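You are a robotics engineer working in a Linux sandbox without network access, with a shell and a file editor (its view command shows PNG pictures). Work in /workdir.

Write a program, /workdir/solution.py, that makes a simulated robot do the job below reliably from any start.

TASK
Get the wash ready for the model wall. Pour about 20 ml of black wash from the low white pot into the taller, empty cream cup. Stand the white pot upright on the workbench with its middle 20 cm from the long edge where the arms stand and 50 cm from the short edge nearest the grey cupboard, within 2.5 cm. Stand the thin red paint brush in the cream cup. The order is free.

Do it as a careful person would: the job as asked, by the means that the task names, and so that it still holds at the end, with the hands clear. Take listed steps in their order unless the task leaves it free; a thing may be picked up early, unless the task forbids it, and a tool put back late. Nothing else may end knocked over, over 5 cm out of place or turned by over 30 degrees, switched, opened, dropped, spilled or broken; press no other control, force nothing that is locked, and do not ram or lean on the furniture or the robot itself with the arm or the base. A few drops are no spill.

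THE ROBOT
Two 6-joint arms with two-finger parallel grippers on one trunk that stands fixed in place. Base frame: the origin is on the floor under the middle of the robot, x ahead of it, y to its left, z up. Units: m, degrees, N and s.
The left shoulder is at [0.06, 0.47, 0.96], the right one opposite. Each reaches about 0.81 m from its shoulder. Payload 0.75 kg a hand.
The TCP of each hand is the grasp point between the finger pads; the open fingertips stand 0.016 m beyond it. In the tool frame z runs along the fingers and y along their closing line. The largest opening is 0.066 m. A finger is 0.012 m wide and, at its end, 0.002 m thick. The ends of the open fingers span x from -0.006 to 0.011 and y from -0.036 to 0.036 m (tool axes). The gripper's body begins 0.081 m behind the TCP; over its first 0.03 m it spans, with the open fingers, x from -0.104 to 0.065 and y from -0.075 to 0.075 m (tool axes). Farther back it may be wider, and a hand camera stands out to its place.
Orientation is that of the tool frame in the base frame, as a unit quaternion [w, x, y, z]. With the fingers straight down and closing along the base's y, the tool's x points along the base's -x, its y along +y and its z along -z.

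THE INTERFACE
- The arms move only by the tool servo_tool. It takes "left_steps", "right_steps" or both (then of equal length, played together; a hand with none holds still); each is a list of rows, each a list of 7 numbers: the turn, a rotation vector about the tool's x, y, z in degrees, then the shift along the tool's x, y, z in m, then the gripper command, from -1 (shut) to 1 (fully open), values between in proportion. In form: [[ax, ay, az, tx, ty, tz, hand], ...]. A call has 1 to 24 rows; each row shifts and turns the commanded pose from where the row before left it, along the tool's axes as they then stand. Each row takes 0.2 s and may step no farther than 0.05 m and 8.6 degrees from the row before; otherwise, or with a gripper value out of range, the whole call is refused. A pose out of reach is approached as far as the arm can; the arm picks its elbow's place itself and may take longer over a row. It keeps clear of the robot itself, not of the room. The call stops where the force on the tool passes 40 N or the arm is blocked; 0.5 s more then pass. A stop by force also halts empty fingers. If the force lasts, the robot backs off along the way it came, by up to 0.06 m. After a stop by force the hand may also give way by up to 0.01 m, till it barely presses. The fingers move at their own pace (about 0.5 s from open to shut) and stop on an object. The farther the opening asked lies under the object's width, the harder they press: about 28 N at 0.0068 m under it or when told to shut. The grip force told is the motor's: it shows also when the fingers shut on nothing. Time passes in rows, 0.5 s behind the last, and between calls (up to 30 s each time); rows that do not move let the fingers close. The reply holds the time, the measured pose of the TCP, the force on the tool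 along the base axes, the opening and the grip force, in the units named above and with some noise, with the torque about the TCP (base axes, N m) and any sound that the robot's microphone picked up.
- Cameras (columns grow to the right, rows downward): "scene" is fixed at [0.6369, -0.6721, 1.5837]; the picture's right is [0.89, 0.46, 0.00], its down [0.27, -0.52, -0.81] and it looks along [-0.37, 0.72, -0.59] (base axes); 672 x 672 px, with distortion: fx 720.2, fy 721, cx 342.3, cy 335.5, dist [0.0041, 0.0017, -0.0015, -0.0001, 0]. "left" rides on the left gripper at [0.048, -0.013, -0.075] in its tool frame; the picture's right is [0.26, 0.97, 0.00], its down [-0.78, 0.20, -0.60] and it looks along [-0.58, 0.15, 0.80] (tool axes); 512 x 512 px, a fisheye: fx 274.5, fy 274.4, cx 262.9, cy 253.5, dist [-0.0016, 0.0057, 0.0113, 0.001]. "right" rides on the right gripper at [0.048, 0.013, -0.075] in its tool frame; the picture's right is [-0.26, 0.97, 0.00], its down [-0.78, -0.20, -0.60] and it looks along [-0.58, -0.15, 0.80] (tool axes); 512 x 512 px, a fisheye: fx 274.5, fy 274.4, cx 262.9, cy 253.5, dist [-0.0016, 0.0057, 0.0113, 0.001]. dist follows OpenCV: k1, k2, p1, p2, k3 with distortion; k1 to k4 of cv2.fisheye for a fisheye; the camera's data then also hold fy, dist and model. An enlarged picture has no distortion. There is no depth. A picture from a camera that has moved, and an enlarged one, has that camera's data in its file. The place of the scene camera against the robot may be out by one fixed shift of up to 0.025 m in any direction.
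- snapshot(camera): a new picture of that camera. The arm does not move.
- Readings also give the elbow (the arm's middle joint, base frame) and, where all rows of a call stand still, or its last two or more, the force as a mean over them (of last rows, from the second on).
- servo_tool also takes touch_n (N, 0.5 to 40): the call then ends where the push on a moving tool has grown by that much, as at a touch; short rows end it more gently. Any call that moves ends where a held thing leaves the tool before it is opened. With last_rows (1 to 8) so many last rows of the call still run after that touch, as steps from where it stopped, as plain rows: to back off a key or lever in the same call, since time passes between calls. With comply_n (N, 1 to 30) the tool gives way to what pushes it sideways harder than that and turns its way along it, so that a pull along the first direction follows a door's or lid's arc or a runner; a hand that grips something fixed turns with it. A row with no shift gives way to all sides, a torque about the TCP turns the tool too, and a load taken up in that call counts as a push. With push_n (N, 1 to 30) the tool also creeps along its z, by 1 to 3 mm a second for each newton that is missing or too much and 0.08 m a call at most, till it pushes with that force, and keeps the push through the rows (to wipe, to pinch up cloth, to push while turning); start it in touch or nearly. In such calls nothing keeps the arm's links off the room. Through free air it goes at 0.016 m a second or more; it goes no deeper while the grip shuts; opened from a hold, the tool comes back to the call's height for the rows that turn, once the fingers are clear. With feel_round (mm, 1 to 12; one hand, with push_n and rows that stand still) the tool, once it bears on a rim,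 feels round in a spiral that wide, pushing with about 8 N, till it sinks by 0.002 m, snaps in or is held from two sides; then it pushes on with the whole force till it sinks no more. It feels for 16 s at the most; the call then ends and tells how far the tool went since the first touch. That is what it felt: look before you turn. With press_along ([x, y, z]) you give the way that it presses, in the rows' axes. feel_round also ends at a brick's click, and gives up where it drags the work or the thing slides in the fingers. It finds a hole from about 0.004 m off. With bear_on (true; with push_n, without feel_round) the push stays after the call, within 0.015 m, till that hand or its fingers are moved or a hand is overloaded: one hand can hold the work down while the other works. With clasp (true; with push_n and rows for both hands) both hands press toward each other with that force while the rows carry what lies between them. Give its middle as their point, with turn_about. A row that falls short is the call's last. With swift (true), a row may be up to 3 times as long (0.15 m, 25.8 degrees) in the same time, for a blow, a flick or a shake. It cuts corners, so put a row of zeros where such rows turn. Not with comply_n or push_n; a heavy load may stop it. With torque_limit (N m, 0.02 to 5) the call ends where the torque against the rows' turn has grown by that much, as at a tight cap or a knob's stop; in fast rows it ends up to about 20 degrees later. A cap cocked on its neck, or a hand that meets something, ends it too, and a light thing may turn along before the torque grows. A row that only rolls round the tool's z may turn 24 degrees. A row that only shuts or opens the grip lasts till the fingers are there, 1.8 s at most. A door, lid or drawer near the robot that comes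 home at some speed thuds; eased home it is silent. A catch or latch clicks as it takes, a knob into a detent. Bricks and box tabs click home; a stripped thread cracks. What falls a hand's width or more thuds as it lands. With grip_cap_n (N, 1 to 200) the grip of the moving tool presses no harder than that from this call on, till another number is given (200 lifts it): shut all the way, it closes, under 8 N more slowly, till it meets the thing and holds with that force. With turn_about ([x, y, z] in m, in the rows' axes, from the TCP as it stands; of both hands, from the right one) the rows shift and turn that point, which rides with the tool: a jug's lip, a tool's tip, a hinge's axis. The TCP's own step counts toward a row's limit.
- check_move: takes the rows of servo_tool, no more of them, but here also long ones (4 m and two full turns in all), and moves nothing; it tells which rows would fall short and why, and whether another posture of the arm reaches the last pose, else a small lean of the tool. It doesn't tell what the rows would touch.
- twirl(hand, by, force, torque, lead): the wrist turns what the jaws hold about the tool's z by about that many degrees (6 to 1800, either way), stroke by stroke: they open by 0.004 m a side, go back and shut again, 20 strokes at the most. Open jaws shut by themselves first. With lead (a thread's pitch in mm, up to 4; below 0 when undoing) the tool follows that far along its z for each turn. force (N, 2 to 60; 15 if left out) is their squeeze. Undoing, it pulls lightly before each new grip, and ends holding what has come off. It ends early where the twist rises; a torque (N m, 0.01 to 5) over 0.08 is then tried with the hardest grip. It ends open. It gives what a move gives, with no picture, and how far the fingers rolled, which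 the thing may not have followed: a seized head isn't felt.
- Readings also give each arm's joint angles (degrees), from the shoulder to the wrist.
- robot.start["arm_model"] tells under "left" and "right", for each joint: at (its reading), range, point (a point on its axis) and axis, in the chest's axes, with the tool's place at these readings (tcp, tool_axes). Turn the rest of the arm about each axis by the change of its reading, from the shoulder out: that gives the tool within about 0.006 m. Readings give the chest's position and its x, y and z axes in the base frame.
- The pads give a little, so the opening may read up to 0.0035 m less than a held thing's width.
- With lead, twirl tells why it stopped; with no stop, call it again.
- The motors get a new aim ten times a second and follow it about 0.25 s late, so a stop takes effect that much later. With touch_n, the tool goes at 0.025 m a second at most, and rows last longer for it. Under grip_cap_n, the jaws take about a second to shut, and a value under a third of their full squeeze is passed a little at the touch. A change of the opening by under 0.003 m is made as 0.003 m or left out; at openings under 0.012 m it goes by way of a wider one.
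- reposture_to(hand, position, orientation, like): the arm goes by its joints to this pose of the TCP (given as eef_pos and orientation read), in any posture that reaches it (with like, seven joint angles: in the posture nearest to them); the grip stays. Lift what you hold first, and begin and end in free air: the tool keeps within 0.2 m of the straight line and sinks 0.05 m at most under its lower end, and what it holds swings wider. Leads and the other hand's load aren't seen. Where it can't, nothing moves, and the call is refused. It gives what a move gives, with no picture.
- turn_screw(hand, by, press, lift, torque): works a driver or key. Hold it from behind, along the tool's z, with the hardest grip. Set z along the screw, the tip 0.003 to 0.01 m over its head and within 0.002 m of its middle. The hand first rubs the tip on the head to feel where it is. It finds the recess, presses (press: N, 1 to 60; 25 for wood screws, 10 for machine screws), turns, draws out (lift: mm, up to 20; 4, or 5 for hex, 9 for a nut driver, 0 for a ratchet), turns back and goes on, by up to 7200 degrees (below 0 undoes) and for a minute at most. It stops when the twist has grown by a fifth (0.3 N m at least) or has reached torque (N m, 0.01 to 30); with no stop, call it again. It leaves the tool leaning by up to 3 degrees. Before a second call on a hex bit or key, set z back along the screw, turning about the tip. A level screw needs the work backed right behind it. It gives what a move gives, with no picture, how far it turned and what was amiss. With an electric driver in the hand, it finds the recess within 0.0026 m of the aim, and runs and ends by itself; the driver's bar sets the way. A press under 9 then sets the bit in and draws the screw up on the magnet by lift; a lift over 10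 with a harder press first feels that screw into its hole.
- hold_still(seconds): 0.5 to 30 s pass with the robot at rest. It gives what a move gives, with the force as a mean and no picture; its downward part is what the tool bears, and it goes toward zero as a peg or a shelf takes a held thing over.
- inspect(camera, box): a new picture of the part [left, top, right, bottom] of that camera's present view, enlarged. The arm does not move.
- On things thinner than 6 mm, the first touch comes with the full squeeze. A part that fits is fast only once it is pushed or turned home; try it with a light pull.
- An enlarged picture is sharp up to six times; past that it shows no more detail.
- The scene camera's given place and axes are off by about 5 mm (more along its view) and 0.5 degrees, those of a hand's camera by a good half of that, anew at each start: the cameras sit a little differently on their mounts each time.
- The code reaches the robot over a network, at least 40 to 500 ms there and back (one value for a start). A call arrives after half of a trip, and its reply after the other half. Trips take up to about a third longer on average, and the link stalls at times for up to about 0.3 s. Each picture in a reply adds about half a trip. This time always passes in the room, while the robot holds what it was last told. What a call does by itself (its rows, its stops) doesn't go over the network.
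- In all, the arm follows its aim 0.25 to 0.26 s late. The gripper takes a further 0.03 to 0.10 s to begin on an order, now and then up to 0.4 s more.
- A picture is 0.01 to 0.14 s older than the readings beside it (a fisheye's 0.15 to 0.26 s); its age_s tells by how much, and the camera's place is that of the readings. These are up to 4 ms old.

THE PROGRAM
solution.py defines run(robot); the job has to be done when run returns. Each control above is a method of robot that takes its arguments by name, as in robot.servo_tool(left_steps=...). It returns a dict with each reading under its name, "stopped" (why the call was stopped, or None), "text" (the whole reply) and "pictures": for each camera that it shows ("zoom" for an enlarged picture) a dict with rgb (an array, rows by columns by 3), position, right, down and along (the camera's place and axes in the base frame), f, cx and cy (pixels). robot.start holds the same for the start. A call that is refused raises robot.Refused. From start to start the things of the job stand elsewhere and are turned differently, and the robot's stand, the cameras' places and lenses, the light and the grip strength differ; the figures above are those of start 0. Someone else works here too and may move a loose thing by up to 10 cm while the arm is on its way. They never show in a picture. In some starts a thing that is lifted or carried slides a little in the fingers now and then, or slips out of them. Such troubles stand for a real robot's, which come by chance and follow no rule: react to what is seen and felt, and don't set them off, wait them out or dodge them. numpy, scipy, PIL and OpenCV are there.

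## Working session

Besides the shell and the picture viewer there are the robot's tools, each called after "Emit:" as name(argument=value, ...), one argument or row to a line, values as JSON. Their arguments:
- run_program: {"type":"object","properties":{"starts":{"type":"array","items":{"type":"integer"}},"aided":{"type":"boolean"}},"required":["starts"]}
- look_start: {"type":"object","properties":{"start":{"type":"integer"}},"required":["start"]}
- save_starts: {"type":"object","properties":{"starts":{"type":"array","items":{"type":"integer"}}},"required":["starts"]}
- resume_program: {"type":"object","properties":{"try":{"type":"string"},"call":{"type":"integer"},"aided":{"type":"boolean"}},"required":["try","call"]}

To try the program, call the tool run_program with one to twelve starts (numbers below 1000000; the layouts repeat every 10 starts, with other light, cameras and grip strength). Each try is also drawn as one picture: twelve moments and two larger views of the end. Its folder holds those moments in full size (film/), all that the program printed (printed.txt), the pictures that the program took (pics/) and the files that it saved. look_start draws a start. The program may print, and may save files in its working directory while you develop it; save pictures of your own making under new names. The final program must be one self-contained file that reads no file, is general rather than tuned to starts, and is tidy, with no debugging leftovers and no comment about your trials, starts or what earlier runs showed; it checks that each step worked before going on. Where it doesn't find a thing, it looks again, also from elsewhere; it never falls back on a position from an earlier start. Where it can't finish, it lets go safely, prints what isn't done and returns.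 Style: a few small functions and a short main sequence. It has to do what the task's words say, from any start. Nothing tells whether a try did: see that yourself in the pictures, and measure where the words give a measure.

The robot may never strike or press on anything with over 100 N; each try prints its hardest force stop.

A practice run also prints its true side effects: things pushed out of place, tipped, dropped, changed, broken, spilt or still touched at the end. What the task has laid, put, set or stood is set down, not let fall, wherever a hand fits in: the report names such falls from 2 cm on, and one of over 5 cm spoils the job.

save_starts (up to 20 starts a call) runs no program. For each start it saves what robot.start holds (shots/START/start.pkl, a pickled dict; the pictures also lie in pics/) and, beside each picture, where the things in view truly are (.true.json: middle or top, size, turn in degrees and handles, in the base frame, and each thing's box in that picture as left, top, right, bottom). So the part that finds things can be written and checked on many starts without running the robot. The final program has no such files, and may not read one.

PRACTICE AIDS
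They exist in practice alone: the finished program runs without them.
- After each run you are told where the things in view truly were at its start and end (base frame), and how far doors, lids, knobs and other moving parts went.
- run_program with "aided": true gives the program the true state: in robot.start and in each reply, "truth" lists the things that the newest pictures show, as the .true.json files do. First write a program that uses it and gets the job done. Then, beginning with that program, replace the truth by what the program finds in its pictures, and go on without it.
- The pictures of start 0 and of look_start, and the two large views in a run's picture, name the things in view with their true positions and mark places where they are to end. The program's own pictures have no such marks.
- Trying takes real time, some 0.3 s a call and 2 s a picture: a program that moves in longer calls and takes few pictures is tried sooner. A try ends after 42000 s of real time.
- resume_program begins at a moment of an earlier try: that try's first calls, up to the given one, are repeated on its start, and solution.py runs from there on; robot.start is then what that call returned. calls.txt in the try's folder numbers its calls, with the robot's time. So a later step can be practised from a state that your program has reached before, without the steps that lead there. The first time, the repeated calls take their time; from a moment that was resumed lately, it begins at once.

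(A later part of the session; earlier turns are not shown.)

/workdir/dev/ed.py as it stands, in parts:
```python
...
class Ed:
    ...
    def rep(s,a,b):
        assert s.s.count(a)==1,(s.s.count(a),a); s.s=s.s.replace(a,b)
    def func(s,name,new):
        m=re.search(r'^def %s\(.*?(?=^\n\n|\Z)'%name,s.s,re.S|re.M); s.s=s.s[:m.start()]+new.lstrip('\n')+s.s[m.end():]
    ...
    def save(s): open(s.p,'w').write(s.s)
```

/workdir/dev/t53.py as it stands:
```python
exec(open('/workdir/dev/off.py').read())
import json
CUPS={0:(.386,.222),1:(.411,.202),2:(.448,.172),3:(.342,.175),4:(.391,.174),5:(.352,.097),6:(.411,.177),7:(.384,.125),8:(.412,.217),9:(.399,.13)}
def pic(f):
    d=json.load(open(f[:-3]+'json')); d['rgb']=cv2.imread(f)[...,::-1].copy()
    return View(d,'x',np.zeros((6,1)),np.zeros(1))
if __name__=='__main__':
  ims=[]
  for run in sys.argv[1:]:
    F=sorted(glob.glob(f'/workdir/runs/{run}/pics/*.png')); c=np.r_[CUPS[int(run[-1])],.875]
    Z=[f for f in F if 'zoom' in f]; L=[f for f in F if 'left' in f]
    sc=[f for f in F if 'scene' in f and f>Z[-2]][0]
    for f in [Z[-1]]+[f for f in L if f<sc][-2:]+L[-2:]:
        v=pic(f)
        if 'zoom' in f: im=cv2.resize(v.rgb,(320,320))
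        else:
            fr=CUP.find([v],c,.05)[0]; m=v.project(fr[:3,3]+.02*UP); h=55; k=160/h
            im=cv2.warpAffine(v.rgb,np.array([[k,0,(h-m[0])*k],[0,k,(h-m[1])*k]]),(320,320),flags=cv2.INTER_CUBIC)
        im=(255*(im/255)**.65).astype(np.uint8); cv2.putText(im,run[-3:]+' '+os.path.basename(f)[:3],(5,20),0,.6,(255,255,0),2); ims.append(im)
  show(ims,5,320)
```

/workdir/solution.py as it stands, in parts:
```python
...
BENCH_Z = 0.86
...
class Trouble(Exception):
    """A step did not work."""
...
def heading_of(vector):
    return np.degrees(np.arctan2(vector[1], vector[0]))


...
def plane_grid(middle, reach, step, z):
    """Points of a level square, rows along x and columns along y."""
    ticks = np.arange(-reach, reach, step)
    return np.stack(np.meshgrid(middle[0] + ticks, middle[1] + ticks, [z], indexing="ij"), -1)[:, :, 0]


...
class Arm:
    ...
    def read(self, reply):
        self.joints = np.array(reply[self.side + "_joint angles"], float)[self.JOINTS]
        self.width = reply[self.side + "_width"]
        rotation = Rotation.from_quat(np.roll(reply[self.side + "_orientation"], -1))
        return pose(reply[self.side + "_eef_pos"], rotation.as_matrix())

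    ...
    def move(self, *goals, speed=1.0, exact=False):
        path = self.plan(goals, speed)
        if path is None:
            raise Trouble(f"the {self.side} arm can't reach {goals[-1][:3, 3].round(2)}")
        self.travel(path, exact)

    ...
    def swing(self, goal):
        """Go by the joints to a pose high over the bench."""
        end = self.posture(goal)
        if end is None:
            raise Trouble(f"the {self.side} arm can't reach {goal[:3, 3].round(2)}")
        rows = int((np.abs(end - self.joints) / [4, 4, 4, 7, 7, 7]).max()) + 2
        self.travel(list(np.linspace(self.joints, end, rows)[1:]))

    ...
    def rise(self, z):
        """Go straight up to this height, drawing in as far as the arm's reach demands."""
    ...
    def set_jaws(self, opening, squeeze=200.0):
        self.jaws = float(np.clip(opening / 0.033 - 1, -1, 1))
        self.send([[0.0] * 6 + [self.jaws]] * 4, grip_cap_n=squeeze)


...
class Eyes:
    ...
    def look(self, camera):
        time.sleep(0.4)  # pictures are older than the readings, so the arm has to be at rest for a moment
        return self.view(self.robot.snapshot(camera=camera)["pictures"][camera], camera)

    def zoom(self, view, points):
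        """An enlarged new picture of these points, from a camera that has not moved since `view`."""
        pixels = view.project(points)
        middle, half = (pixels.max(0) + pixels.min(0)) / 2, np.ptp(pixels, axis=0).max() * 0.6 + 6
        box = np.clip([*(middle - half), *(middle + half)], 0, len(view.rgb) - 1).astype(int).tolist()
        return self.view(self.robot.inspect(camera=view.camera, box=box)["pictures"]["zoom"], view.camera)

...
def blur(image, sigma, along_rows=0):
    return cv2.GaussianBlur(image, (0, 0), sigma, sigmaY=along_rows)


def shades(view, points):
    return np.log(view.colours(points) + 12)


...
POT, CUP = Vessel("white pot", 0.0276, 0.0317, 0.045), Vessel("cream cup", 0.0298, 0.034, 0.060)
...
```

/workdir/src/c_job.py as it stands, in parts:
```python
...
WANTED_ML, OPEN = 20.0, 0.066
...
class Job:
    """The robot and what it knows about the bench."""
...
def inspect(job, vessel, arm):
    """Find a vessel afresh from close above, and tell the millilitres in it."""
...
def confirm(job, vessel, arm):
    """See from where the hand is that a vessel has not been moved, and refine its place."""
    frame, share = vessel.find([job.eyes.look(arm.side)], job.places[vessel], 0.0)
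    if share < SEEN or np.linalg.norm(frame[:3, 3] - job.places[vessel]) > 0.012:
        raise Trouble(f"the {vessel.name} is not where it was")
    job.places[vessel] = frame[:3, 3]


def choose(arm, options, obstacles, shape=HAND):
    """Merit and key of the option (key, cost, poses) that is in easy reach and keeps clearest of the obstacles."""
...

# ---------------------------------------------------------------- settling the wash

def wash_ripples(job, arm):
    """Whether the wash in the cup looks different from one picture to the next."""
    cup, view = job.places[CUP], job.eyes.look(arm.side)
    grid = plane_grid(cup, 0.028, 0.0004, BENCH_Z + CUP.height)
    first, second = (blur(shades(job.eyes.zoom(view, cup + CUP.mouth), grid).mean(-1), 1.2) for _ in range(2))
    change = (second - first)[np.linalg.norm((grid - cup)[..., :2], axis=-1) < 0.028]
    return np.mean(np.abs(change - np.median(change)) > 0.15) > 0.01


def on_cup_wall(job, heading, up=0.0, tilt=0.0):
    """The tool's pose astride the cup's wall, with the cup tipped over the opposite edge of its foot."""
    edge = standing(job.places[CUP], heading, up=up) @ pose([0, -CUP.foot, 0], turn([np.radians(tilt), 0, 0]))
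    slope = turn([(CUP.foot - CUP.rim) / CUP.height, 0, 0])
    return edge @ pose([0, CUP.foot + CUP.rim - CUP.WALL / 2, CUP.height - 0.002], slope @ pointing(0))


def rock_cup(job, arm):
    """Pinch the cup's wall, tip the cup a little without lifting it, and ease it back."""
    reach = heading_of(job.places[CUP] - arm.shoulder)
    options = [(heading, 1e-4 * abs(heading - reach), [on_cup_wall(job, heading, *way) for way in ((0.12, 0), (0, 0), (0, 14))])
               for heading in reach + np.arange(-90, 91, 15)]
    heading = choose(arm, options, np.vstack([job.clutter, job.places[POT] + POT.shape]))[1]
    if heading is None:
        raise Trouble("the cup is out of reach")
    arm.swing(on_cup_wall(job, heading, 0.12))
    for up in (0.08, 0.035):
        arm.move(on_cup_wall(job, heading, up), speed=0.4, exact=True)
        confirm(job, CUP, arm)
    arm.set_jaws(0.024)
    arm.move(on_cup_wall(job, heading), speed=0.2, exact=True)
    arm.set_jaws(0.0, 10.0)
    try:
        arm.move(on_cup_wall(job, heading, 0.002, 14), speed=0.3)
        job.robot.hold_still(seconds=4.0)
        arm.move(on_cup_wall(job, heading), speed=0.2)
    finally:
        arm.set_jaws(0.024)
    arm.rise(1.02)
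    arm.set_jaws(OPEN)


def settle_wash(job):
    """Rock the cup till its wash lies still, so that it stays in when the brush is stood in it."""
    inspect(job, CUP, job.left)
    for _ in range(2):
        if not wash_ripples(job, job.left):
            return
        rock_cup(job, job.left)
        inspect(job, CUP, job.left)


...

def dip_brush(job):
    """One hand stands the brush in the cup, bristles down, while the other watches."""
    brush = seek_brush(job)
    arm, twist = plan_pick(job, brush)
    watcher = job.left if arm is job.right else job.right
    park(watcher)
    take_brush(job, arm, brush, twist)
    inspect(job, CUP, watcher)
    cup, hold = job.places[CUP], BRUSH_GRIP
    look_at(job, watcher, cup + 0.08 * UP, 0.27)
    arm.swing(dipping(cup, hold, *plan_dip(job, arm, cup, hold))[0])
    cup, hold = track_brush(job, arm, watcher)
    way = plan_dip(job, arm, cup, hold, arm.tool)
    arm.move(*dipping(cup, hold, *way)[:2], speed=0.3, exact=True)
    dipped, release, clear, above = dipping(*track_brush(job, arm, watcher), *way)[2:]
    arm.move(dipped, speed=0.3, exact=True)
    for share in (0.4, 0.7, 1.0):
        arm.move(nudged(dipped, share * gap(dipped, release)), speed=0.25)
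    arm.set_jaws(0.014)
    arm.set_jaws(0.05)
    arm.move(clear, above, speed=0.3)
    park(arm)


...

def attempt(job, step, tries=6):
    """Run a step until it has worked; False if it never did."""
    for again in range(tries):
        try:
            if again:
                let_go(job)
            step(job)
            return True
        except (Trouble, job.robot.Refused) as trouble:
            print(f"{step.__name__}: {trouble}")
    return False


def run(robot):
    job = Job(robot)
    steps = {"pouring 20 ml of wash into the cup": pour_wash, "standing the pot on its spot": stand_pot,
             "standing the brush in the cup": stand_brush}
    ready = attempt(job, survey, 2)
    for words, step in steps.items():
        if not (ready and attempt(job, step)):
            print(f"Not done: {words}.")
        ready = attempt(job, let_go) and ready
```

```bash
cd /workdir; python3 - <<'EOF'
exec(open('/workdir/dev/ed.py').read()); e=Ed('c_job.py')
e.func('wash_ripples','''
def wash_ripples(job):
    """Whether the wash in the cup looks different from one picture to the next."""
    inspect(job, CUP, job.left)
    cup, view = job.places[CUP], job.eyes.look("left")
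    grid = plane_grid(cup, 0.028, 0.0004, BENCH_Z + CUP.height)
    first, second = (blur(shades(job.eyes.zoom(view, cup + CUP.mouth), grid).mean(-1), 1.2) for _ in range(2))
    change = (second - first)[np.linalg.norm((grid - cup)[..., :2], axis=-1) < 0.028]
    return np.mean(np.abs(change - np.median(change)) > 0.15) > 0.01
''')
e.func('rock_cup','''
def plan_rock(job):
    """The heading with which the hand can take the cup's wall clear of the clutter."""
    reach, stages = heading_of(job.places[CUP] - job.left.shoulder), ((0.12, 0), (0, 0), (0, ROCK))
    options = [(heading, 1e-4 * abs(heading - reach), [on_cup_wall(job, heading, *stage) for stage in stages])
               for heading in reach + np.arange(-90, 91, 15)]
    heading = choose(job.left, options, np.vstack([job.clutter, job.places[POT] + POT.shape]))[1]
    if heading is None:
        raise Trouble("the cup is out of reach")
    return heading


def rock_cup(job):
    """Pinch the cup's wall, tip the cup a little and ease it back onto its foot."""
    arm, heading = job.left, plan_rock(job)
    arm.swing(on_cup_wall(job, heading, 0.12))
    for up in (0.08, 0.035):
        arm.move(on_cup_wall(job, heading, up), speed=0.4, exact=True)
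        confirm(job, CUP, arm)
    arm.set_jaws(0.024)
    arm.move(on_cup_wall(job, heading), speed=0.2, exact=True)
    arm.set_jaws(0.0, CUP_SQUEEZE)
    try:
        arm.move(on_cup_wall(job, heading, tilt=ROCK), speed=0.3)
        job.robot.hold_still(seconds=4.0)
        arm.move(on_cup_wall(job, heading, -0.002), speed=0.2)
    finally:
        arm.set_jaws(0.024)
    arm.rise(1.02)
    arm.set_jaws(OPEN)
''')
e.func('settle_wash','''
def settle_wash(job):
    """Bring the wash to rest, so that it stays in the cup when the brush is stood in it."""
    if wash_ripples(job):
        rock_cup(job)
        if wash_ripples(job):
            raise Trouble("the wash still ripples")
''')
e.rep('''# ---------------------------------------------------------------- settling the wash

''','''# ---------------------------------------------------------------- settling the wash

ROCK = 14.0  # degrees
CUP_SQUEEZE = 10.0  # newtons


''')
e.func('run','''
def run(robot):
    job = Job(robot)
    steps = [(pour_wash, 6, "pouring 20 ml of wash into the cup"),
             (stand_pot, 6, "standing the pot on its spot"),
             (settle_wash, 3, "settling the wash"),
             (stand_brush, 6, "standing the brush in the cup")]
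    ready = attempt(job, survey, 2)
    for step, tries, words in steps:
        if not (ready and attempt(job, step, tries)):
            print(f"Not done: {words}.")
        ready = attempt(job, let_go, 6) and ready
''')
e.rep("def attempt(job, step, tries=6):","def attempt(job, step, tries):")
e.save()
EOF
dev/build.sh final; mkdir -p dev/src_v7; cp src/*.py dev/src_v7/; python3 -c "import ast,sys; ast.parse(open('/workdir/solution.py').read()); import solution"; awk 'length>125' solution.py; sed -n '/settling the wash$/,/handling the brush/p' solution.py; tail -32 solution.py
```

```text
1122 solution.py
# ---------------------------------------------------------------- settling the wash

ROCK = 14.0  # degrees
CUP_SQUEEZE = 10.0  # newtons


def wash_ripples(job):
    """Whether the wash in the cup looks different from one picture to the next."""
    inspect(job, CUP, job.left)
    cup, view = job.places[CUP], job.eyes.look("left")
    grid = plane_grid(cup, 0.028, 0.0004, BENCH_Z + CUP.height)
    first, second = (blur(shades(job.eyes.zoom(view, cup + CUP.mouth), grid).mean(-1), 1.2) for _ in range(2))
    change = (second - first)[np.linalg.norm((grid - cup)[..., :2], axis=-1) < 0.028]
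    return np.mean(np.abs(change - np.median(change)) > 0.15) > 0.01


def on_cup_wall(job, heading, up=0.0, tilt=0.0):
    """The tool's pose astride the cup's wall, with the cup tipped over the opposite edge of its foot."""
    edge = standing(job.places[CUP], heading, up=up) @ pose([0, -CUP.foot, 0], turn([np.radians(tilt), 0, 0]))
    slope = turn([(CUP.foot - CUP.rim) / CUP.height, 0, 0])
    return edge @ pose([0, CUP.foot + CUP.rim - CUP.WALL / 2, CUP.height - 0.002], slope @ pointing(0))


def plan_rock(job):
    """The heading with which the hand can take the cup's wall clear of the clutter."""
    reach, stages = heading_of(job.places[CUP] - job.left.shoulder), ((0.12, 0), (0, 0), (0, ROCK))
    options = [(heading, 1e-4 * abs(heading - reach), [on_cup_wall(job, heading, *stage) for stage in stages])
               for heading in reach + np.arange(-90, 91, 15)]
    heading = choose(job.left, options, np.vstack([job.clutter, job.places[POT] + POT.shape]))[1]
    if heading is None:
        raise Trouble("the cup is out of reach")
    return heading


def rock_cup(job):
    """Pinch the cup's wall, tip the cup a little and ease it back onto its foot."""
    arm, heading = job.left, plan_rock(job)
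    arm.swing(on_cup_wall(job, heading, 0.12))
    for up in (0.08, 0.035):
        arm.move(on_cup_wall(job, heading, up), speed=0.4, exact=True)
        confirm(job, CUP, arm)
    arm.set_jaws(0.024)
    arm.move(on_cup_wall(job, heading), speed=0.2, exact=True)
    arm.set_jaws(0.0, CUP_SQUEEZE)
    try:
        arm.move(on_cup_wall(job, heading, tilt=ROCK), speed=0.3)
        job.robot.hold_still(seconds=4.0)
        arm.move(on_cup_wall(job, heading, -0.002), speed=0.2)
    finally:
        arm.set_jaws(0.024)
    arm.rise(1.02)
    arm.set_jaws(OPEN)


def settle_wash(job):
    """Bring the wash to rest, so that it stays in the cup when the brush is stood in it."""
    if wash_ripples(job):
        rock_cup(job)
        if wash_ripples(job):
            raise Trouble("the wash still ripples")


# ---------------------------------------------------------------- handling the brush
            arm.swing(shifted(job.brush_pick, 0.16 * UP))
            arm.move(shifted(job.brush_pick, 0.016 * UP), speed=0.4, exact=True)
            arm.touch_down(0.016)
            arm.set_jaws(0.024)
        park(arm)
        arm.set_jaws(OPEN)


def attempt(job, step, tries):
    """Run a step until it has worked; False if it never did."""
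    for again in range(tries):
        try:
            if again:
                let_go(job)
            step(job)
            return True
        except (Trouble, job.robot.Refused) as trouble:
            print(f"{step.__name__}: {trouble}")
    return False


def run(robot):
    job = Job(robot)
    steps = [(pour_wash, 6, "pouring 20 ml of wash into the cup"),
             (stand_pot, 6, "standing the pot on its spot"),
             (settle_wash, 3, "settling the wash"),
             (stand_brush, 6, "standing the brush in the cup")]
    ready = attempt(job, survey, 2)
    for step, tries, words in steps:
        if not (ready and attempt(job, step, tries)):
            print(f"Not done: {words}.")
        ready = attempt(job, let_go, 6) and ready
```

```bash
cd /workdir; python3 - <<'EOF'
exec(open('/workdir/dev/ed.py').read()); e=Ed('c_job.py')
e.rep('''        settle_wash(job)
        dip_brush(job)
''','''        dip_brush(job)
''')
e.save()
EOF
dev/build.sh final; cp src/*.py dev/src_v7/; grep -o "^def [a-z_]*\|^class [A-Za-z]*" solution.py | sort | uniq -d; grep -n "settle_wash\|note(\|truth\|open(" solution.py; python3 -c "import solution"
```

```text
1121 solution.py
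933:def settle_wash(job):
1115:             (settle_wash, 3, "settling the wash"),
```

Emit:
run_program(
  starts=[110,111,112,113,114,115,116,117,118,119],
)

```text
start 110: the program ran to its end; ended at 440 s after 210 calls; force stops 0; side effects: none; picture: runs/038_start110/film.png
truly, at the start (base frame, m): wash pot middle [0.532, 0.222, 0.883], turned 133.0 degrees; mixing cup middle [0.386, 0.222, 0.89], turned -102.0 degrees; workbench top [0.75, -0.09, 0.86], turned 90.0 degrees; red paint brush middle [0.359, -0.132, 0.867], turned 91.0 degrees; lid middle [0.408, 0.408, 0.953], turned 77.0 degrees; lid middle [0.4, 0.35, 0.953], turned 65.0 degrees; lid middle [0.4, 0.466, 0.953], turned 89.0 degrees; lid middle [0.408, 0.524, 0.953], turned 101.0 degrees; white paint bottle middle [0.408, 0.408, 0.909], turned 77.0 degrees; black paint bottle middle [0.4, 0.35, 0.909], turned 65.0 degrees; grey paint bottle middle [0.4, 0.466, 0.909], turned 89.0 degrees; lid middle [0.4, 0.582, 0.953], turned 113.0 degrees; umber paint bottle middle [0.408, 0.524, 0.909], turned 101.0 degrees; small model wall middle [0.52, 0.38, 0.889], turned -84.0 degrees; ochre paint bottle middle [0.4, 0.582, 0.909], turned 113.0 degrees; dryer speed switch middle [0.487, -0.376, 0.91], slid to 0.0 (shut 0.0, open 0.02)
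truly, at the end (base frame, m): wash pot middle [0.552, 0.248, 0.883], turned 110.0 degrees; mixing cup middle [0.384, 0.225, 0.89], turned -113.0 degrees; workbench top [0.75, -0.09, 0.86], turned 90.0 degrees; red paint brush middle [0.418, 0.217, 0.93], turned 168.0 degrees; lid middle [0.408, 0.408, 0.953], turned 77.0 degrees; lid middle [0.4, 0.35, 0.953], turned 65.0 degrees; lid middle [0.4, 0.466, 0.953], turned 89.0 degrees; lid middle [0.408, 0.524, 0.953], turned 101.0 degrees; white paint bottle middle [0.408, 0.408, 0.909], turned 77.0 degrees; black paint bottle middle [0.4, 0.35, 0.909], turned 65.0 degrees; grey paint bottle middle [0.4, 0.466, 0.909], turned 89.0 degrees; lid middle [0.4, 0.582, 0.953], turned 113.0 degrees; umber paint bottle middle [0.408, 0.524, 0.909], turned 101.0 degrees; dryer speed switch middle [0.487, -0.376, 0.91], slid to 0.0 (shut 0.0, open 0.02); ochre paint bottle middle [0.4, 0.582, 0.909], turned 113.0 degrees; dryer heat switch middle [0.481, -0.324, 0.902], slid to 0.01 (shut 0.0, open 0.02)
truly, parts that move: dryer speed switch slides from 0 (shut) to 20 (open) mm: 0 at the start, 0 to 0 on the way, 0 at the end; dryer heat switch slides from 0 (shut) to 20 (open) mm: 10 at the start, 10 to 10 on the way, 10 at the end; water spray bottle trigger turns from 0 (shut) to 20 (open) degrees: -0 at the start, -0 to -0 on the way, -0 at the end
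By their levels, the pot has given 20 ml and the cup holds 18 ml.

start 111: the program ran to its end; ended at 380 s after 207 calls; force stops 0; side effects: none; picture: runs/038_start111/film.png
truly, at the start (base frame, m): wash pot middle [0.632, 0.251, 0.883], turned -136.0 degrees; mixing cup middle [0.411, 0.202, 0.89], turned 54.0 degrees; workbench top [0.75, -0.09, 0.86], turned 90.0 degrees; red paint brush middle [0.359, -0.132, 0.867], turned 91.0 degrees; lid middle [0.4, 0.35, 0.953], turned 65.0 degrees; lid middle [0.408, 0.408, 0.953], turned 77.0 degrees; black paint bottle middle [0.4, 0.35, 0.909], turned 65.0 degrees; dryer speed switch middle [0.487, -0.376, 0.91], slid to 0.0 (shut 0.0, open 0.02); dryer heat switch middle [0.481, -0.324, 0.902], slid to 0.01 (shut 0.0, open 0.02); hair dryer middle [0.537, -0.369, 0.9], turned 6.0 degrees; white paint bottle middle [0.408, 0.408, 0.909], turned 77.0 degrees; long palette middle [0.443, 0.084, 0.864], turned 90.0 degrees; small model wall middle [0.52, 0.38, 0.889], turned -84.0 degrees; hair dryer cord middle [0.62, -0.572, 0.892]; model wall middle [0.456, -0.05, 0.895], turned 137.0 degrees; square palette middle [0.498, 0.012, 0.864], turned 90.0 degrees
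truly, at the end (base frame, m): wash pot middle [0.554, 0.248, 0.883], turned -117.0 degrees; mixing cup middle [0.409, 0.207, 0.89], turned 48.0 degrees; workbench top [0.75, -0.09, 0.86], turned 90.0 degrees; red paint brush middle [0.444, 0.204, 0.93], turned 176.0 degrees; lid middle [0.408, 0.408, 0.953], turned 77.0 degrees; lid middle [0.4, 0.35, 0.953], turned 65.0 degrees; lid middle [0.4, 0.466, 0.953], turned 89.0 degrees; lid middle [0.408, 0.524, 0.953], turned 101.0 degrees; white paint bottle middle [0.408, 0.408, 0.909], turned 77.0 degrees; black paint bottle middle [0.4, 0.35, 0.909], turned 65.0 degrees; grey paint bottle middle [0.4, 0.466, 0.909], turned 89.0 degrees; lid middle [0.4, 0.582, 0.953], turned 113.0 degrees; umber paint bottle middle [0.408, 0.524, 0.909], turned 101.0 degrees; dryer speed switch middle [0.487, -0.376, 0.91], slid to 0.0 (shut 0.0, open 0.02); dryer heat switch middle [0.481, -0.324, 0.902], slid to 0.01 (shut 0.0, open 0.02); ochre paint bottle middle [0.4, 0.582, 0.909], turned 113.0 degrees
truly, parts that move: dryer speed switch slides from 0 (shut) to 20 (open) mm: 0 at the start, 0 to 0 on the way, 0 at the end; dryer heat switch slides from 0 (shut) to 20 (open) mm: 10 at the start, 10 to 10 on the way, 10 at the end; water spray bottle trigger turns from 0 (shut) to 20 (open) degrees: -0 at the start, -0 to -0 on the way, -0 at the end
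By their levels, the pot has given 21 ml and the cup holds 21 ml.

start 112: the program ran to its end; ended at 402 s after 213 calls; force stops 0; side effects: none; picture: runs/038_start112/film.png
truly, at the start (base frame, m): wash pot middle [0.645, 0.276, 0.883], turned 95.0 degrees; mixing cup middle [0.448, 0.172, 0.89], turned -75.0 degrees; workbench top [0.75, -0.09, 0.86], turned 90.0 degrees; red paint brush middle [0.359, -0.132, 0.867], turned 91.0 degrees; model wall middle [0.456, -0.05, 0.895], turned 137.0 degrees; lid middle [0.4, 0.582, 0.953], turned 113.0 degrees; brush pot middle [0.425, 0.67, 0.913], turned 90.0 degrees; ochre paint bottle middle [0.4, 0.582, 0.909], turned 113.0 degrees; lid middle [0.408, 0.524, 0.953], turned 101.0 degrees; cracked wall end middle [0.503, -0.095, 0.88], turned 137.0 degrees; long palette middle [0.443, 0.084, 0.864], turned 90.0 degrees; square palette middle [0.498, 0.012, 0.864], turned 90.0 degrees; umber paint bottle middle [0.408, 0.524, 0.909], turned 101.0 degrees; lid middle [0.4, 0.466, 0.953], turned 89.0 degrees; green paint brush middle [0.56, -0.119, 0.866], turned 54.0 degrees; grey paint bottle middle [0.4, 0.466, 0.909], turned 89.0 degrees
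truly, at the end (base frame, m): wash pot middle [0.55, 0.244, 0.883], turned 69.0 degrees; mixing cup middle [0.447, 0.174, 0.89], turned -78.0 degrees; workbench top [0.75, -0.09, 0.86], turned 90.0 degrees; red paint brush middle [0.437, 0.207, 0.931], turned -69.0 degrees; lid middle [0.408, 0.408, 0.953], turned 77.0 degrees; lid middle [0.4, 0.35, 0.953], turned 65.0 degrees; lid middle [0.4, 0.466, 0.953], turned 89.0 degrees; lid middle [0.408, 0.524, 0.953], turned 101.0 degrees; white paint bottle middle [0.408, 0.408, 0.909], turned 77.0 degrees; black paint bottle middle [0.4, 0.35, 0.909], turned 65.0 degrees; grey paint bottle middle [0.4, 0.466, 0.909], turned 89.0 degrees; lid middle [0.4, 0.582, 0.953], turned 113.0 degrees; umber paint bottle middle [0.408, 0.524, 0.909], turned 101.0 degrees; dryer speed switch middle [0.487, -0.376, 0.91], slid to 0.0 (shut 0.0, open 0.02); dryer heat switch middle [0.481, -0.324, 0.902], slid to 0.01 (shut 0.0, open 0.02); ochre paint bottle middle [0.4, 0.582, 0.909], turned 113.0 degrees
truly, parts that move: dryer heat switch slides from 0 (shut) to 20 (open) mm: 10 at the start, 10 to 10 on the way, 10 at the end; dryer speed switch slides from 0 (shut) to 20 (open) mm: 0 at the start, 0 to 0 on the way, 0 at the end; water spray bottle trigger turns from 0 (shut) to 20 (open) degrees: -0 at the start, -0 to -0 on the way, -0 at the end
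By their levels, the pot has given 19 ml and the cup holds 20 ml.

start 113: the program ran to its end; ended at 405 s after 203 calls; force stops 0; side effects: none; picture: runs/038_start113/film.png
truly, at the start (base frame, m): wash pot middle [0.693, 0.221, 0.883], turned -21.0 degrees; mixing cup middle [0.342, 0.175, 0.89], turned -173.0 degrees; workbench top [0.7, -0.14, 0.86], turned 90.0 degrees; red paint brush middle [0.309, -0.182, 0.867], turned 91.0 degrees; lid middle [0.35, 0.3, 0.953], turned 65.0 degrees; lid middle [0.358, 0.358, 0.953], turned 77.0 degrees; lid middle [0.35, 0.416, 0.953], turned 89.0 degrees; black paint bottle middle [0.35, 0.3, 0.909], turned 65.0 degrees; white paint bottle middle [0.358, 0.358, 0.909], turned 77.0 degrees; lid middle [0.358, 0.474, 0.953], turned 101.0 degrees; grey paint bottle middle [0.35, 0.416, 0.909], turned 89.0 degrees; dryer speed switch middle [0.437, -0.426, 0.91], slid to 0.0 (shut 0.0, open 0.02); small model wall middle [0.47, 0.33, 0.889], turned -84.0 degrees; dryer heat switch middle [0.431, -0.374, 0.902], slid to 0.01 (shut 0.0, open 0.02); umber paint bottle middle [0.358, 0.474, 0.909], turned 101.0 degrees; hair dryer middle [0.487, -0.419, 0.9], turned 6.0 degrees
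truly, at the end (base frame, m): wash pot middle [0.507, 0.203, 0.883], turned -13.0 degrees; mixing cup middle [0.341, 0.178, 0.89], turned -177.0 degrees; workbench top [0.7, -0.14, 0.86], turned 90.0 degrees; red paint brush middle [0.376, 0.181, 0.93], turned -175.0 degrees; lid middle [0.35, 0.416, 0.953], turned 89.0 degrees; lid middle [0.358, 0.358, 0.953], turned 77.0 degrees; lid middle [0.358, 0.474, 0.953], turned 101.0 degrees; lid middle [0.35, 0.3, 0.953], turned 65.0 degrees; lid middle [0.35, 0.532, 0.953], turned 113.0 degrees; grey paint bottle middle [0.35, 0.416, 0.909], turned 89.0 degrees; white paint bottle middle [0.358, 0.358, 0.909], turned 77.0 degrees; umber paint bottle middle [0.358, 0.474, 0.909], turned 101.0 degrees; black paint bottle middle [0.35, 0.3, 0.909], turned 65.0 degrees; dryer speed switch middle [0.437, -0.426, 0.91], slid to 0.0 (shut 0.0, open 0.02); ochre paint bottle middle [0.35, 0.532, 0.909], turned 113.0 degrees; dryer heat switch middle [0.431, -0.374, 0.902], slid to 0.01 (shut 0.0, open 0.02)
truly, parts that move: dryer speed switch slides from 0 (shut) to 20 (open) mm: 0 at the start, 0 to 0 on the way, 0 at the end; dryer heat switch slides from 0 (shut) to 20 (open) mm: 10 at the start, 10 to 10 on the way, 10 at the end; water spray bottle trigger turns from 0 (shut) to 20 (open) degrees: -0 at the start, -0 to -0 on the way, -0 at the end
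By their levels, the pot has given 20 ml and the cup holds 19 ml.

start 114: the program ran to its end; ended at 478 s after 213 calls; force stops 0; side effects: none; picture: runs/038_start114/film.png
truly, at the start (base frame, m): wash pot middle [0.655, 0.2, 0.883], turned -74.0 degrees; mixing cup middle [0.391, 0.174, 0.89], turned -106.0 degrees; workbench top [0.7, -0.14, 0.86], turned 90.0 degrees; red paint brush middle [0.309, -0.182, 0.867], turned 91.0 degrees; lid middle [0.35, 0.3, 0.953], turned 65.0 degrees; lid middle [0.358, 0.358, 0.953], turned 77.0 degrees; lid middle [0.35, 0.416, 0.953], turned 89.0 degrees; black paint bottle middle [0.35, 0.3, 0.909], turned 65.0 degrees; white paint bottle middle [0.358, 0.358, 0.909], turned 77.0 degrees; lid middle [0.358, 0.474, 0.953], turned 101.0 degrees; grey paint bottle middle [0.35, 0.416, 0.909], turned 89.0 degrees; dryer speed switch middle [0.437, -0.426, 0.91], slid to 0.0 (shut 0.0, open 0.02); small model wall middle [0.47, 0.33, 0.889], turned -84.0 degrees; umber paint bottle middle [0.358, 0.474, 0.909], turned 101.0 degrees; dryer heat switch middle [0.431, -0.374, 0.902], slid to 0.01 (shut 0.0, open 0.02); lid middle [0.35, 0.532, 0.953], turned 113.0 degrees
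truly, at the end (base frame, m): wash pot middle [0.502, 0.199, 0.883], turned -111.0 degrees; mixing cup middle [0.39, 0.175, 0.89], turned -110.0 degrees; workbench top [0.7, -0.14, 0.86], turned 90.0 degrees; red paint brush middle [0.424, 0.183, 0.931], turned -171.0 degrees; lid middle [0.35, 0.416, 0.953], turned 89.0 degrees; lid middle [0.358, 0.358, 0.953], turned 77.0 degrees; lid middle [0.358, 0.474, 0.953], turned 101.0 degrees; lid middle [0.35, 0.3, 0.953], turned 65.0 degrees; grey paint bottle middle [0.35, 0.416, 0.909], turned 89.0 degrees; white paint bottle middle [0.358, 0.358, 0.909], turned 77.0 degrees; umber paint bottle middle [0.358, 0.474, 0.909], turned 101.0 degrees; black paint bottle middle [0.35, 0.3, 0.909], turned 65.0 degrees; ochre paint bottle middle [0.35, 0.532, 0.909], turned 113.0 degrees; dryer speed switch middle [0.437, -0.426, 0.91], slid to 0.0 (shut 0.0, open 0.02); dryer heat switch middle [0.431, -0.374, 0.902], slid to 0.01 (shut 0.0, open 0.02); hair dryer middle [0.487, -0.419, 0.9], turned 6.0 degrees
truly, parts that move: dryer speed switch slides from 0 (shut) to 20 (open) mm: 0 at the start, 0 to 0 on the way, 0 at the end; dryer heat switch slides from 0 (shut) to 20 (open) mm: 10 at the start, 10 to 10 on the way, 10 at the end; water spray bottle trigger turns from 0 (shut) to 20 (open) degrees: -0 at the start, -0 to -0 on the way, -0 at the end
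By their levels, the pot has given 21 ml and the cup holds 21 ml.

start 115: the program ran to its end; ended at 451 s after 234 calls; force stops 0; side effects: none; picture: runs/038_start115/film.png
truly, at the start (base frame, m): wash pot middle [0.493, 0.172, 0.883], turned 98.0 degrees; mixing cup middle [0.352, 0.097, 0.89], turned -19.0 degrees; workbench top [0.7, -0.19, 0.86], turned 90.0 degrees; red paint brush middle [0.309, -0.232, 0.867], turned 91.0 degrees; lid middle [0.35, 0.25, 0.953], turned 65.0 degrees; lid middle [0.358, 0.308, 0.953], turned 77.0 degrees; black paint bottle middle [0.35, 0.25, 0.909], turned 65.0 degrees; lid middle [0.35, 0.366, 0.953], turned 89.0 degrees; white paint bottle middle [0.358, 0.308, 0.909], turned 77.0 degrees; model wall middle [0.406, -0.15, 0.895], turned 137.0 degrees; long palette middle [0.393, -0.016, 0.864], turned 90.0 degrees; grey paint bottle middle [0.35, 0.366, 0.909], turned 89.0 degrees; lid middle [0.358, 0.424, 0.953], turned 101.0 degrees; square palette middle [0.448, -0.088, 0.864], turned 90.0 degrees; small model wall middle [0.47, 0.28, 0.889], turned -84.0 degrees; umber paint bottle middle [0.358, 0.424, 0.909], turned 101.0 degrees
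truly, at the end (base frame, m): wash pot middle [0.499, 0.147, 0.883], turned 106.0 degrees; mixing cup middle [0.351, 0.102, 0.89], turned -24.0 degrees; workbench top [0.7, -0.19, 0.86], turned 90.0 degrees; red paint brush middle [0.336, 0.132, 0.931], turned -59.0 degrees; lid middle [0.35, 0.366, 0.953], turned 89.0 degrees; lid middle [0.358, 0.424, 0.953], turned 101.0 degrees; lid middle [0.35, 0.482, 0.953], turned 113.0 degrees; lid middle [0.358, 0.308, 0.953], turned 77.0 degrees; lid middle [0.35, 0.25, 0.953], turned 65.0 degrees; grey paint bottle middle [0.35, 0.366, 0.909], turned 89.0 degrees; umber paint bottle middle [0.358, 0.424, 0.909], turned 101.0 degrees; ochre paint bottle middle [0.35, 0.482, 0.909], turned 113.0 degrees; white paint bottle middle [0.358, 0.308, 0.909], turned 77.0 degrees; dryer heat switch middle [0.431, -0.424, 0.902], slid to 0.01 (shut 0.0, open 0.02); black paint bottle middle [0.35, 0.25, 0.909], turned 65.0 degrees; dryer speed switch middle [0.437, -0.476, 0.91], slid to 0.0 (shut 0.0, open 0.02)
truly, parts that move: dryer heat switch slides from 0 (shut) to 20 (open) mm: 10 at the start, 10 to 10 on the way, 10 at the end; dryer speed switch slides from 0 (shut) to 20 (open) mm: 0 at the start, 0 to 0 on the way, 0 at the end; water spray bottle trigger turns from 0 (shut) to 20 (open) degrees: -0 at the start, -0 to -0 on the way, -0 at the end
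By their levels, the pot has given 20 ml and the cup holds 21 ml.
stand_brush: the brush is not where it was

start 116: the program ran to its end; ended at 591 s after 267 calls; force stops 0; side effects: none; picture: runs/038_start116/film.png
truly, at the start (base frame, m): wash pot middle [0.682, 0.235, 0.883], turned 115.0 degrees; mixing cup middle [0.411, 0.177, 0.89], turned 26.0 degrees; workbench top [0.75, -0.14, 0.86], turned 90.0 degrees; red paint brush middle [0.359, -0.182, 0.867], turned 91.0 degrees; lid middle [0.4, 0.3, 0.953], turned 65.0 degrees; lid middle [0.408, 0.358, 0.953], turned 77.0 degrees; black paint bottle middle [0.4, 0.3, 0.909], turned 65.0 degrees; lid middle [0.4, 0.416, 0.953], turned 89.0 degrees; dryer speed switch middle [0.487, -0.426, 0.91], slid to 0.0 (shut 0.0, open 0.02); white paint bottle middle [0.408, 0.358, 0.909], turned 77.0 degrees; dryer heat switch middle [0.481, -0.374, 0.902], slid to 0.01 (shut 0.0, open 0.02); hair dryer middle [0.537, -0.419, 0.9], turned 6.0 degrees; grey paint bottle middle [0.4, 0.416, 0.909], turned 89.0 degrees; lid middle [0.408, 0.474, 0.953], turned 101.0 degrees; long palette middle [0.443, 0.034, 0.864], turned 90.0 degrees; small model wall middle [0.52, 0.33, 0.889], turned -84.0 degrees
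truly, at the end (base frame, m): wash pot middle [0.55, 0.197, 0.883], turned 119.0 degrees; mixing cup middle [0.409, 0.18, 0.89], turned 19.0 degrees; workbench top [0.75, -0.14, 0.86], turned 90.0 degrees; red paint brush middle [0.443, 0.187, 0.931], turned -174.0 degrees; lid middle [0.4, 0.416, 0.953], turned 89.0 degrees; lid middle [0.408, 0.358, 0.953], turned 77.0 degrees; lid middle [0.408, 0.474, 0.953], turned 101.0 degrees; lid middle [0.4, 0.3, 0.953], turned 65.0 degrees; lid middle [0.4, 0.532, 0.953], turned 113.0 degrees; grey paint bottle middle [0.4, 0.416, 0.909], turned 89.0 degrees; white paint bottle middle [0.408, 0.358, 0.909], turned 77.0 degrees; umber paint bottle middle [0.408, 0.474, 0.909], turned 101.0 degrees; black paint bottle middle [0.4, 0.3, 0.909], turned 65.0 degrees; ochre paint bottle middle [0.4, 0.532, 0.909], turned 113.0 degrees; dryer speed switch middle [0.487, -0.426, 0.91], slid to 0.0 (shut 0.0, open 0.02); dryer heat switch middle [0.481, -0.374, 0.902], slid to 0.01 (shut 0.0, open 0.02)
truly, parts that move: dryer speed switch slides from 0 (shut) to 20 (open) mm: 0 at the start, 0 to 0 on the way, 0 at the end; dryer heat switch slides from 0 (shut) to 20 (open) mm: 10 at the start, 10 to 10 on the way, 10 at the end; water spray bottle trigger turns from 0 (shut) to 20 (open) degrees: -0 at the start, -0 to -0 on the way, -0 at the end
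By their levels, the pot has given 20 ml and the cup holds 20 ml.
stand_brush: the brush is not where it was
stand_brush: the right arm was stopped on its way

start 117: the program ran to its end; ended at 423 s after 213 calls; force stops 0; side effects: none; picture: runs/038_start117/film.png
truly, at the start (base frame, m): wash pot middle [0.665, 0.197, 0.883], turned 14.0 degrees; mixing cup middle [0.384, 0.125, 0.89], turned 167.0 degrees; workbench top [0.7, -0.14, 0.86], turned 90.0 degrees; red paint brush middle [0.309, -0.182, 0.867], turned 91.0 degrees; lid middle [0.35, 0.3, 0.953], turned 65.0 degrees; lid middle [0.358, 0.358, 0.953], turned 77.0 degrees; black paint bottle middle [0.35, 0.3, 0.909], turned 65.0 degrees; model wall middle [0.406, -0.1, 0.895], turned 137.0 degrees; white paint bottle middle [0.358, 0.358, 0.909], turned 77.0 degrees; lid middle [0.35, 0.416, 0.953], turned 89.0 degrees; long palette middle [0.393, 0.034, 0.864], turned 90.0 degrees; square palette middle [0.448, -0.038, 0.864], turned 90.0 degrees; cracked wall end middle [0.453, -0.145, 0.88], turned 137.0 degrees; grey paint bottle middle [0.35, 0.416, 0.909], turned 89.0 degrees; small model wall middle [0.47, 0.33, 0.889], turned -84.0 degrees; lid middle [0.358, 0.474, 0.953], turned 101.0 degrees
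truly, at the end (base frame, m): wash pot middle [0.501, 0.197, 0.883], turned 6.0 degrees; mixing cup middle [0.382, 0.126, 0.89], turned 160.0 degrees; workbench top [0.7, -0.14, 0.86], turned 90.0 degrees; red paint brush middle [0.37, 0.158, 0.931], turned -61.0 degrees; lid middle [0.35, 0.416, 0.953], turned 89.0 degrees; lid middle [0.358, 0.358, 0.953], turned 77.0 degrees; lid middle [0.358, 0.474, 0.953], turned 101.0 degrees; lid middle [0.35, 0.3, 0.953], turned 65.0 degrees; lid middle [0.35, 0.532, 0.953], turned 113.0 degrees; grey paint bottle middle [0.35, 0.416, 0.909], turned 89.0 degrees; white paint bottle middle [0.358, 0.358, 0.909], turned 77.0 degrees; umber paint bottle middle [0.358, 0.474, 0.909], turned 101.0 degrees; black paint bottle middle [0.35, 0.3, 0.909], turned 65.0 degrees; ochre paint bottle middle [0.35, 0.532, 0.909], turned 113.0 degrees; dryer speed switch middle [0.437, -0.426, 0.91], slid to 0.0 (shut 0.0, open 0.02); dryer heat switch middle [0.431, -0.374, 0.902], slid to 0.01 (shut 0.0, open 0.02)
truly, parts that move: dryer heat switch slides from 0 (shut) to 20 (open) mm: 10 at the start, 10 to 10 on the way, 10 at the end; dryer speed switch slides from 0 (shut) to 20 (open) mm: 0 at the start, 0 to 0 on the way, 0 at the end; water spray bottle trigger turns from 0 (shut) to 20 (open) degrees: -0 at the start, -0 to -0 on the way, -0 at the end
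By their levels, the pot has given 19 ml and the cup holds 16 ml.

start 118: the program ran to its end; ended at 399 s after 213 calls; force stops 0; side effects: none; picture: runs/038_start118/film.png
truly, at the start (base frame, m): wash pot middle [0.622, 0.187, 0.883], turned -21.0 degrees; mixing cup middle [0.412, 0.217, 0.89], turned 106.0 degrees; workbench top [0.75, -0.14, 0.86], turned 90.0 degrees; red paint brush middle [0.359, -0.182, 0.867], turned 91.0 degrees; lid middle [0.4, 0.3, 0.953], turned 65.0 degrees; lid middle [0.408, 0.358, 0.953], turned 77.0 degrees; black paint bottle middle [0.4, 0.3, 0.909], turned 65.0 degrees; model wall middle [0.456, -0.1, 0.895], turned 137.0 degrees; lid middle [0.4, 0.416, 0.953], turned 89.0 degrees; long palette middle [0.443, 0.034, 0.864], turned 90.0 degrees; white paint bottle middle [0.408, 0.358, 0.909], turned 77.0 degrees; square palette middle [0.498, -0.038, 0.864], turned 90.0 degrees; grey paint bottle middle [0.4, 0.416, 0.909], turned 89.0 degrees; cracked wall end middle [0.503, -0.145, 0.88], turned 137.0 degrees; lid middle [0.408, 0.474, 0.953], turned 101.0 degrees; small model wall middle [0.52, 0.33, 0.889], turned -84.0 degrees
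truly, at the end (base frame, m): wash pot middle [0.549, 0.201, 0.883], turned 5.0 degrees; mixing cup middle [0.411, 0.219, 0.89], turned 102.0 degrees; workbench top [0.75, -0.14, 0.86], turned 90.0 degrees; red paint brush middle [0.444, 0.21, 0.931], turned 165.0 degrees; lid middle [0.4, 0.416, 0.953], turned 89.0 degrees; lid middle [0.408, 0.358, 0.953], turned 77.0 degrees; lid middle [0.408, 0.474, 0.953], turned 101.0 degrees; lid middle [0.4, 0.3, 0.953], turned 65.0 degrees; lid middle [0.4, 0.532, 0.953], turned 113.0 degrees; grey paint bottle middle [0.4, 0.416, 0.909], turned 89.0 degrees; white paint bottle middle [0.408, 0.358, 0.909], turned 77.0 degrees; umber paint bottle middle [0.408, 0.474, 0.909], turned 101.0 degrees; black paint bottle middle [0.4, 0.3, 0.909], turned 65.0 degrees; ochre paint bottle middle [0.4, 0.532, 0.909], turned 113.0 degrees; dryer speed switch middle [0.487, -0.426, 0.91], slid to 0.0 (shut 0.0, open 0.02); dryer heat switch middle [0.481, -0.374, 0.902], slid to 0.01 (shut 0.0, open 0.02)
truly, parts that move: dryer heat switch slides from 0 (shut) to 20 (open) mm: 10 at the start, 10 to 10 on the way, 10 at the end; dryer speed switch slides from 0 (shut) to 20 (open) mm: 0 at the start, 0 to 0 on the way, 0 at the end; water spray bottle trigger turns from 0 (shut) to 20 (open) degrees: -0 at the start, -0 to -0 on the way, -0 at the end
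By their levels, the pot has given 20 ml and the cup holds 24 ml.

start 119: the program ran to its end; ended at 475 s after 216 calls; force stops 0; side effects: none; picture: runs/038_start119/film.png
truly, at the start (base frame, m): wash pot middle [0.633, 0.138, 0.883], turned -40.0 degrees; mixing cup middle [0.399, 0.13, 0.89], turned -34.0 degrees; workbench top [0.75, -0.19, 0.86], turned 90.0 degrees; red paint brush middle [0.359, -0.232, 0.867], turned 91.0 degrees; lid middle [0.4, 0.25, 0.953], turned 65.0 degrees; lid middle [0.408, 0.308, 0.953], turned 77.0 degrees; black paint bottle middle [0.4, 0.25, 0.909], turned 65.0 degrees; lid middle [0.4, 0.366, 0.953], turned 89.0 degrees; white paint bottle middle [0.408, 0.308, 0.909], turned 77.0 degrees; model wall middle [0.456, -0.15, 0.895], turned 137.0 degrees; long palette middle [0.443, -0.016, 0.864], turned 90.0 degrees; grey paint bottle middle [0.4, 0.366, 0.909], turned 89.0 degrees; lid middle [0.408, 0.424, 0.953], turned 101.0 degrees; square palette middle [0.498, -0.088, 0.864], turned 90.0 degrees; small model wall middle [0.52, 0.28, 0.889], turned -84.0 degrees; umber paint bottle middle [0.408, 0.424, 0.909], turned 101.0 degrees
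truly, at the end (base frame, m): wash pot middle [0.554, 0.15, 0.883], turned -53.0 degrees; mixing cup middle [0.396, 0.134, 0.89], turned -45.0 degrees; workbench top [0.75, -0.19, 0.86], turned 90.0 degrees; red paint brush middle [0.384, 0.166, 0.931], turned -63.0 degrees; lid middle [0.4, 0.366, 0.953], turned 89.0 degrees; lid middle [0.408, 0.424, 0.953], turned 101.0 degrees; lid middle [0.4, 0.482, 0.953], turned 113.0 degrees; lid middle [0.408, 0.308, 0.953], turned 77.0 degrees; lid middle [0.4, 0.25, 0.953], turned 65.0 degrees; grey paint bottle middle [0.4, 0.366, 0.909], turned 89.0 degrees; umber paint bottle middle [0.408, 0.424, 0.909], turned 101.0 degrees; ochre paint bottle middle [0.4, 0.482, 0.909], turned 113.0 degrees; white paint bottle middle [0.408, 0.308, 0.909], turned 77.0 degrees; black paint bottle middle [0.4, 0.25, 0.909], turned 65.0 degrees; dryer heat switch middle [0.481, -0.424, 0.902], slid to 0.01 (shut 0.0, open 0.02); dryer speed switch middle [0.487, -0.476, 0.91], slid to 0.0 (shut 0.0, open 0.02)
truly, parts that move: dryer heat switch slides from 0 (shut) to 20 (open) mm: 10 at the start, 10 to 10 on the way, 10 at the end; dryer speed switch slides from 0 (shut) to 20 (open) mm: 0 at the start, 0 to 0 on the way, 0 at the end; water spray bottle trigger turns from 0 (shut) to 20 (open) degrees: -0 at the start, -0 to -0 on the way, -0 at the end
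By their levels, the pot has given 21 ml and the cup holds 20 ml.
```

```bash
cd /workdir; cat dev/t54.py; ls runs/038_start116 runs/038_start116/film; ls runs/038_start116/pics | grep png | tr '\n' ' '; echo; sed -n '175,268p' runs/038_start116/calls.txt | cut -c1-170
```

```text
__name__='x'
exec(open('/workdir/dev/t53.py').read())
ims=[]
for run in sys.argv[1:]:
    F=sorted(glob.glob(f'/workdir/runs/{run}/pics/*left.png')); c=np.r_[CUPS[int(run[-1])],.875]
    for f in F[-2:]:
        v=pic(f); fr=CUP.find([v],c,.05)[0]; m=v.project(fr[:3,3]+.02*UP); h=62; k=100/h
        im=cv2.warpAffine(v.rgb,np.array([[k,0,(h-m[0])*k],[0,k,(h-m[1])*k]]),(200,200),flags=cv2.INTER_CUBIC)
        im=(255*(im/255)**.65).astype(np.uint8); cv2.putText(im,run[-3:],(5,15),0,.5,(255,255,0),1); ims.append(im)
show(ims,8,200)
runs/038_start116:
calls.txt
film
film.png
pics
printed.txt
solution.py

runs/038_start116/film:
00_0s.png
01_24s.png
02_53s.png
03_86s.png
04_140s.png
05_179s.png
06_222s.png
07_276s.png
08_342s.png
09_394s.png
10_487s.png
11_591s.png
000_left.png 000_right.png 000_scene.png 001_scene.png 003_right.png 006_right.png 008_right.png 011_right.png 014_right.png 021_left.png 023_left.png 026_left.png 028_left.png 031_left.png 033_left.png 036_left.png 038_left.png 041_left.png 043_left.png 046_left.png 048_left.png 052_left.png 055_left.png 061_left.png 062_zoom.png 064_left.png 065_zoom.png 069_left.png 072_left.png 074_left.png 077_left.png 081_left.png 083_left.png 086_left.png 090_left.png 092_scene.png 093_zoom.png 094_left.png 101_left.png 106_left.png 109_left.png 119_left.png 120_zoom.png 122_left.png 123_zoom.png 131_left.png 132_zoom.png 140_left.png 142_zoom.png 143_left.png 144_zoom.png 145_zoom.png 149_left.png 151_left.png 164_left.png 165_zoom.png 166_left.png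 167_zoom.png 168_zoom.png 175_left.png 177_left.png 180_scene.png 186_right.png 191_right.png 200_left.png 202_left.png 204_scene.png 206_right.png 211_right.png 213_right.png 217_right.png 235_left.png 237_left.png 239_scene.png 241_right.png 243_right.png 245_right.png 247_right.png 249_right.png 256_right.png 258_right.png 260_right.png 271_left.png 272_zoom.png 274_left.png 278_left.png 284_left.png 298_left.png 300_left.png 
175 400.9 s servo_tool
176 405.2 s servo_tool
177 407.1 s servo_tool
178 409.2 s servo_tool
179 409.9 s snapshot
180 411.8 s servo_tool
181 412.5 s snapshot
182 414.0 s servo_tool
183 415.1 s servo_tool
184 415.8 s snapshot
185 417.9 s servo_tool
186 419.0 s servo_tool
187 420.4 s servo_tool
188 423.0 s servo_tool
189 424.1 s reposture_to
190 426.0 s servo_tool
191 427.9 s servo_tool
192 430.6 s servo_tool
193 431.7 s reposture_to
194 432.9 s servo_tool
195 434.6 s servo_tool
196 436.0 s servo_tool
197 441.8 s servo_tool
198 444.6 s servo_tool
199 446.7 s servo_tool
200 450.2 s servo_tool
201 451.0 s snapshot
202 454.7 s servo_tool
203 455.4 s snapshot
204 460.5 s servo_tool
205 461.7 s snapshot
206 466.6 s servo_tool
207 467.3 s snapshot
208 471.2 s servo_tool
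209 472.0 s snapshot
210 475.4 s servo_tool
211 476.2 s snapshot
212 478.7 s servo_tool
213 479.5 s snapshot
214 484.7 s servo_tool
215 485.5 s snapshot
216 487.2 s servo_tool
217 489.9 s servo_tool
218 491.8 s servo_tool
219 494.0 s servo_tool
220 495.0 s servo_tool
221 495.8 s snapshot
222 497.7 s servo_tool
223 498.4 s snapshot
224 499.9 s servo_tool
225 500.7 s snapshot
226 502.7 s servo_tool
227 503.8 s servo_tool
228 505.2 s servo_tool
229 507.8 s servo_tool
230 508.9 s reposture_to
231 510.8 s servo_tool
232 512.4 s servo_tool
233 516.0 s servo_tool
234 520.3 s servo_tool
235 521.1 s snapshot
236 521.8 s inspect
237 523.7 s servo_tool
238 524.5 s snapshot
239 532.4 s servo_tool
240 535.4 s servo_tool
241 536.6 s servo_tool
242 537.4 s snapshot
243 542.2 s servo_tool
244 543.3 s servo_tool
245 544.6 s servo_tool
246 545.6 s servo_tool
247 546.4 s snapshot
248 548.8 s servo_tool
249 549.9 s servo_tool
250 551.1 s servo_tool
251 552.1 s servo_tool
252 554.8 s servo_tool
253 557.3 s servo_tool
254 559.6 s servo_tool
255 561.3 s servo_tool
256 563.1 s servo_tool
257 567.8 s servo_tool
258 572.5 s servo_tool
259 574.7 s servo_tool
260 575.5 s snapshot
261 579.2 s servo_tool
262 579.9 s snapshot
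263 585.2 s servo_tool
264 586.6 s servo_tool
265 588.3 s servo_tool
266 589.4 s servo_tool
267 591.2 s servo_tool
```

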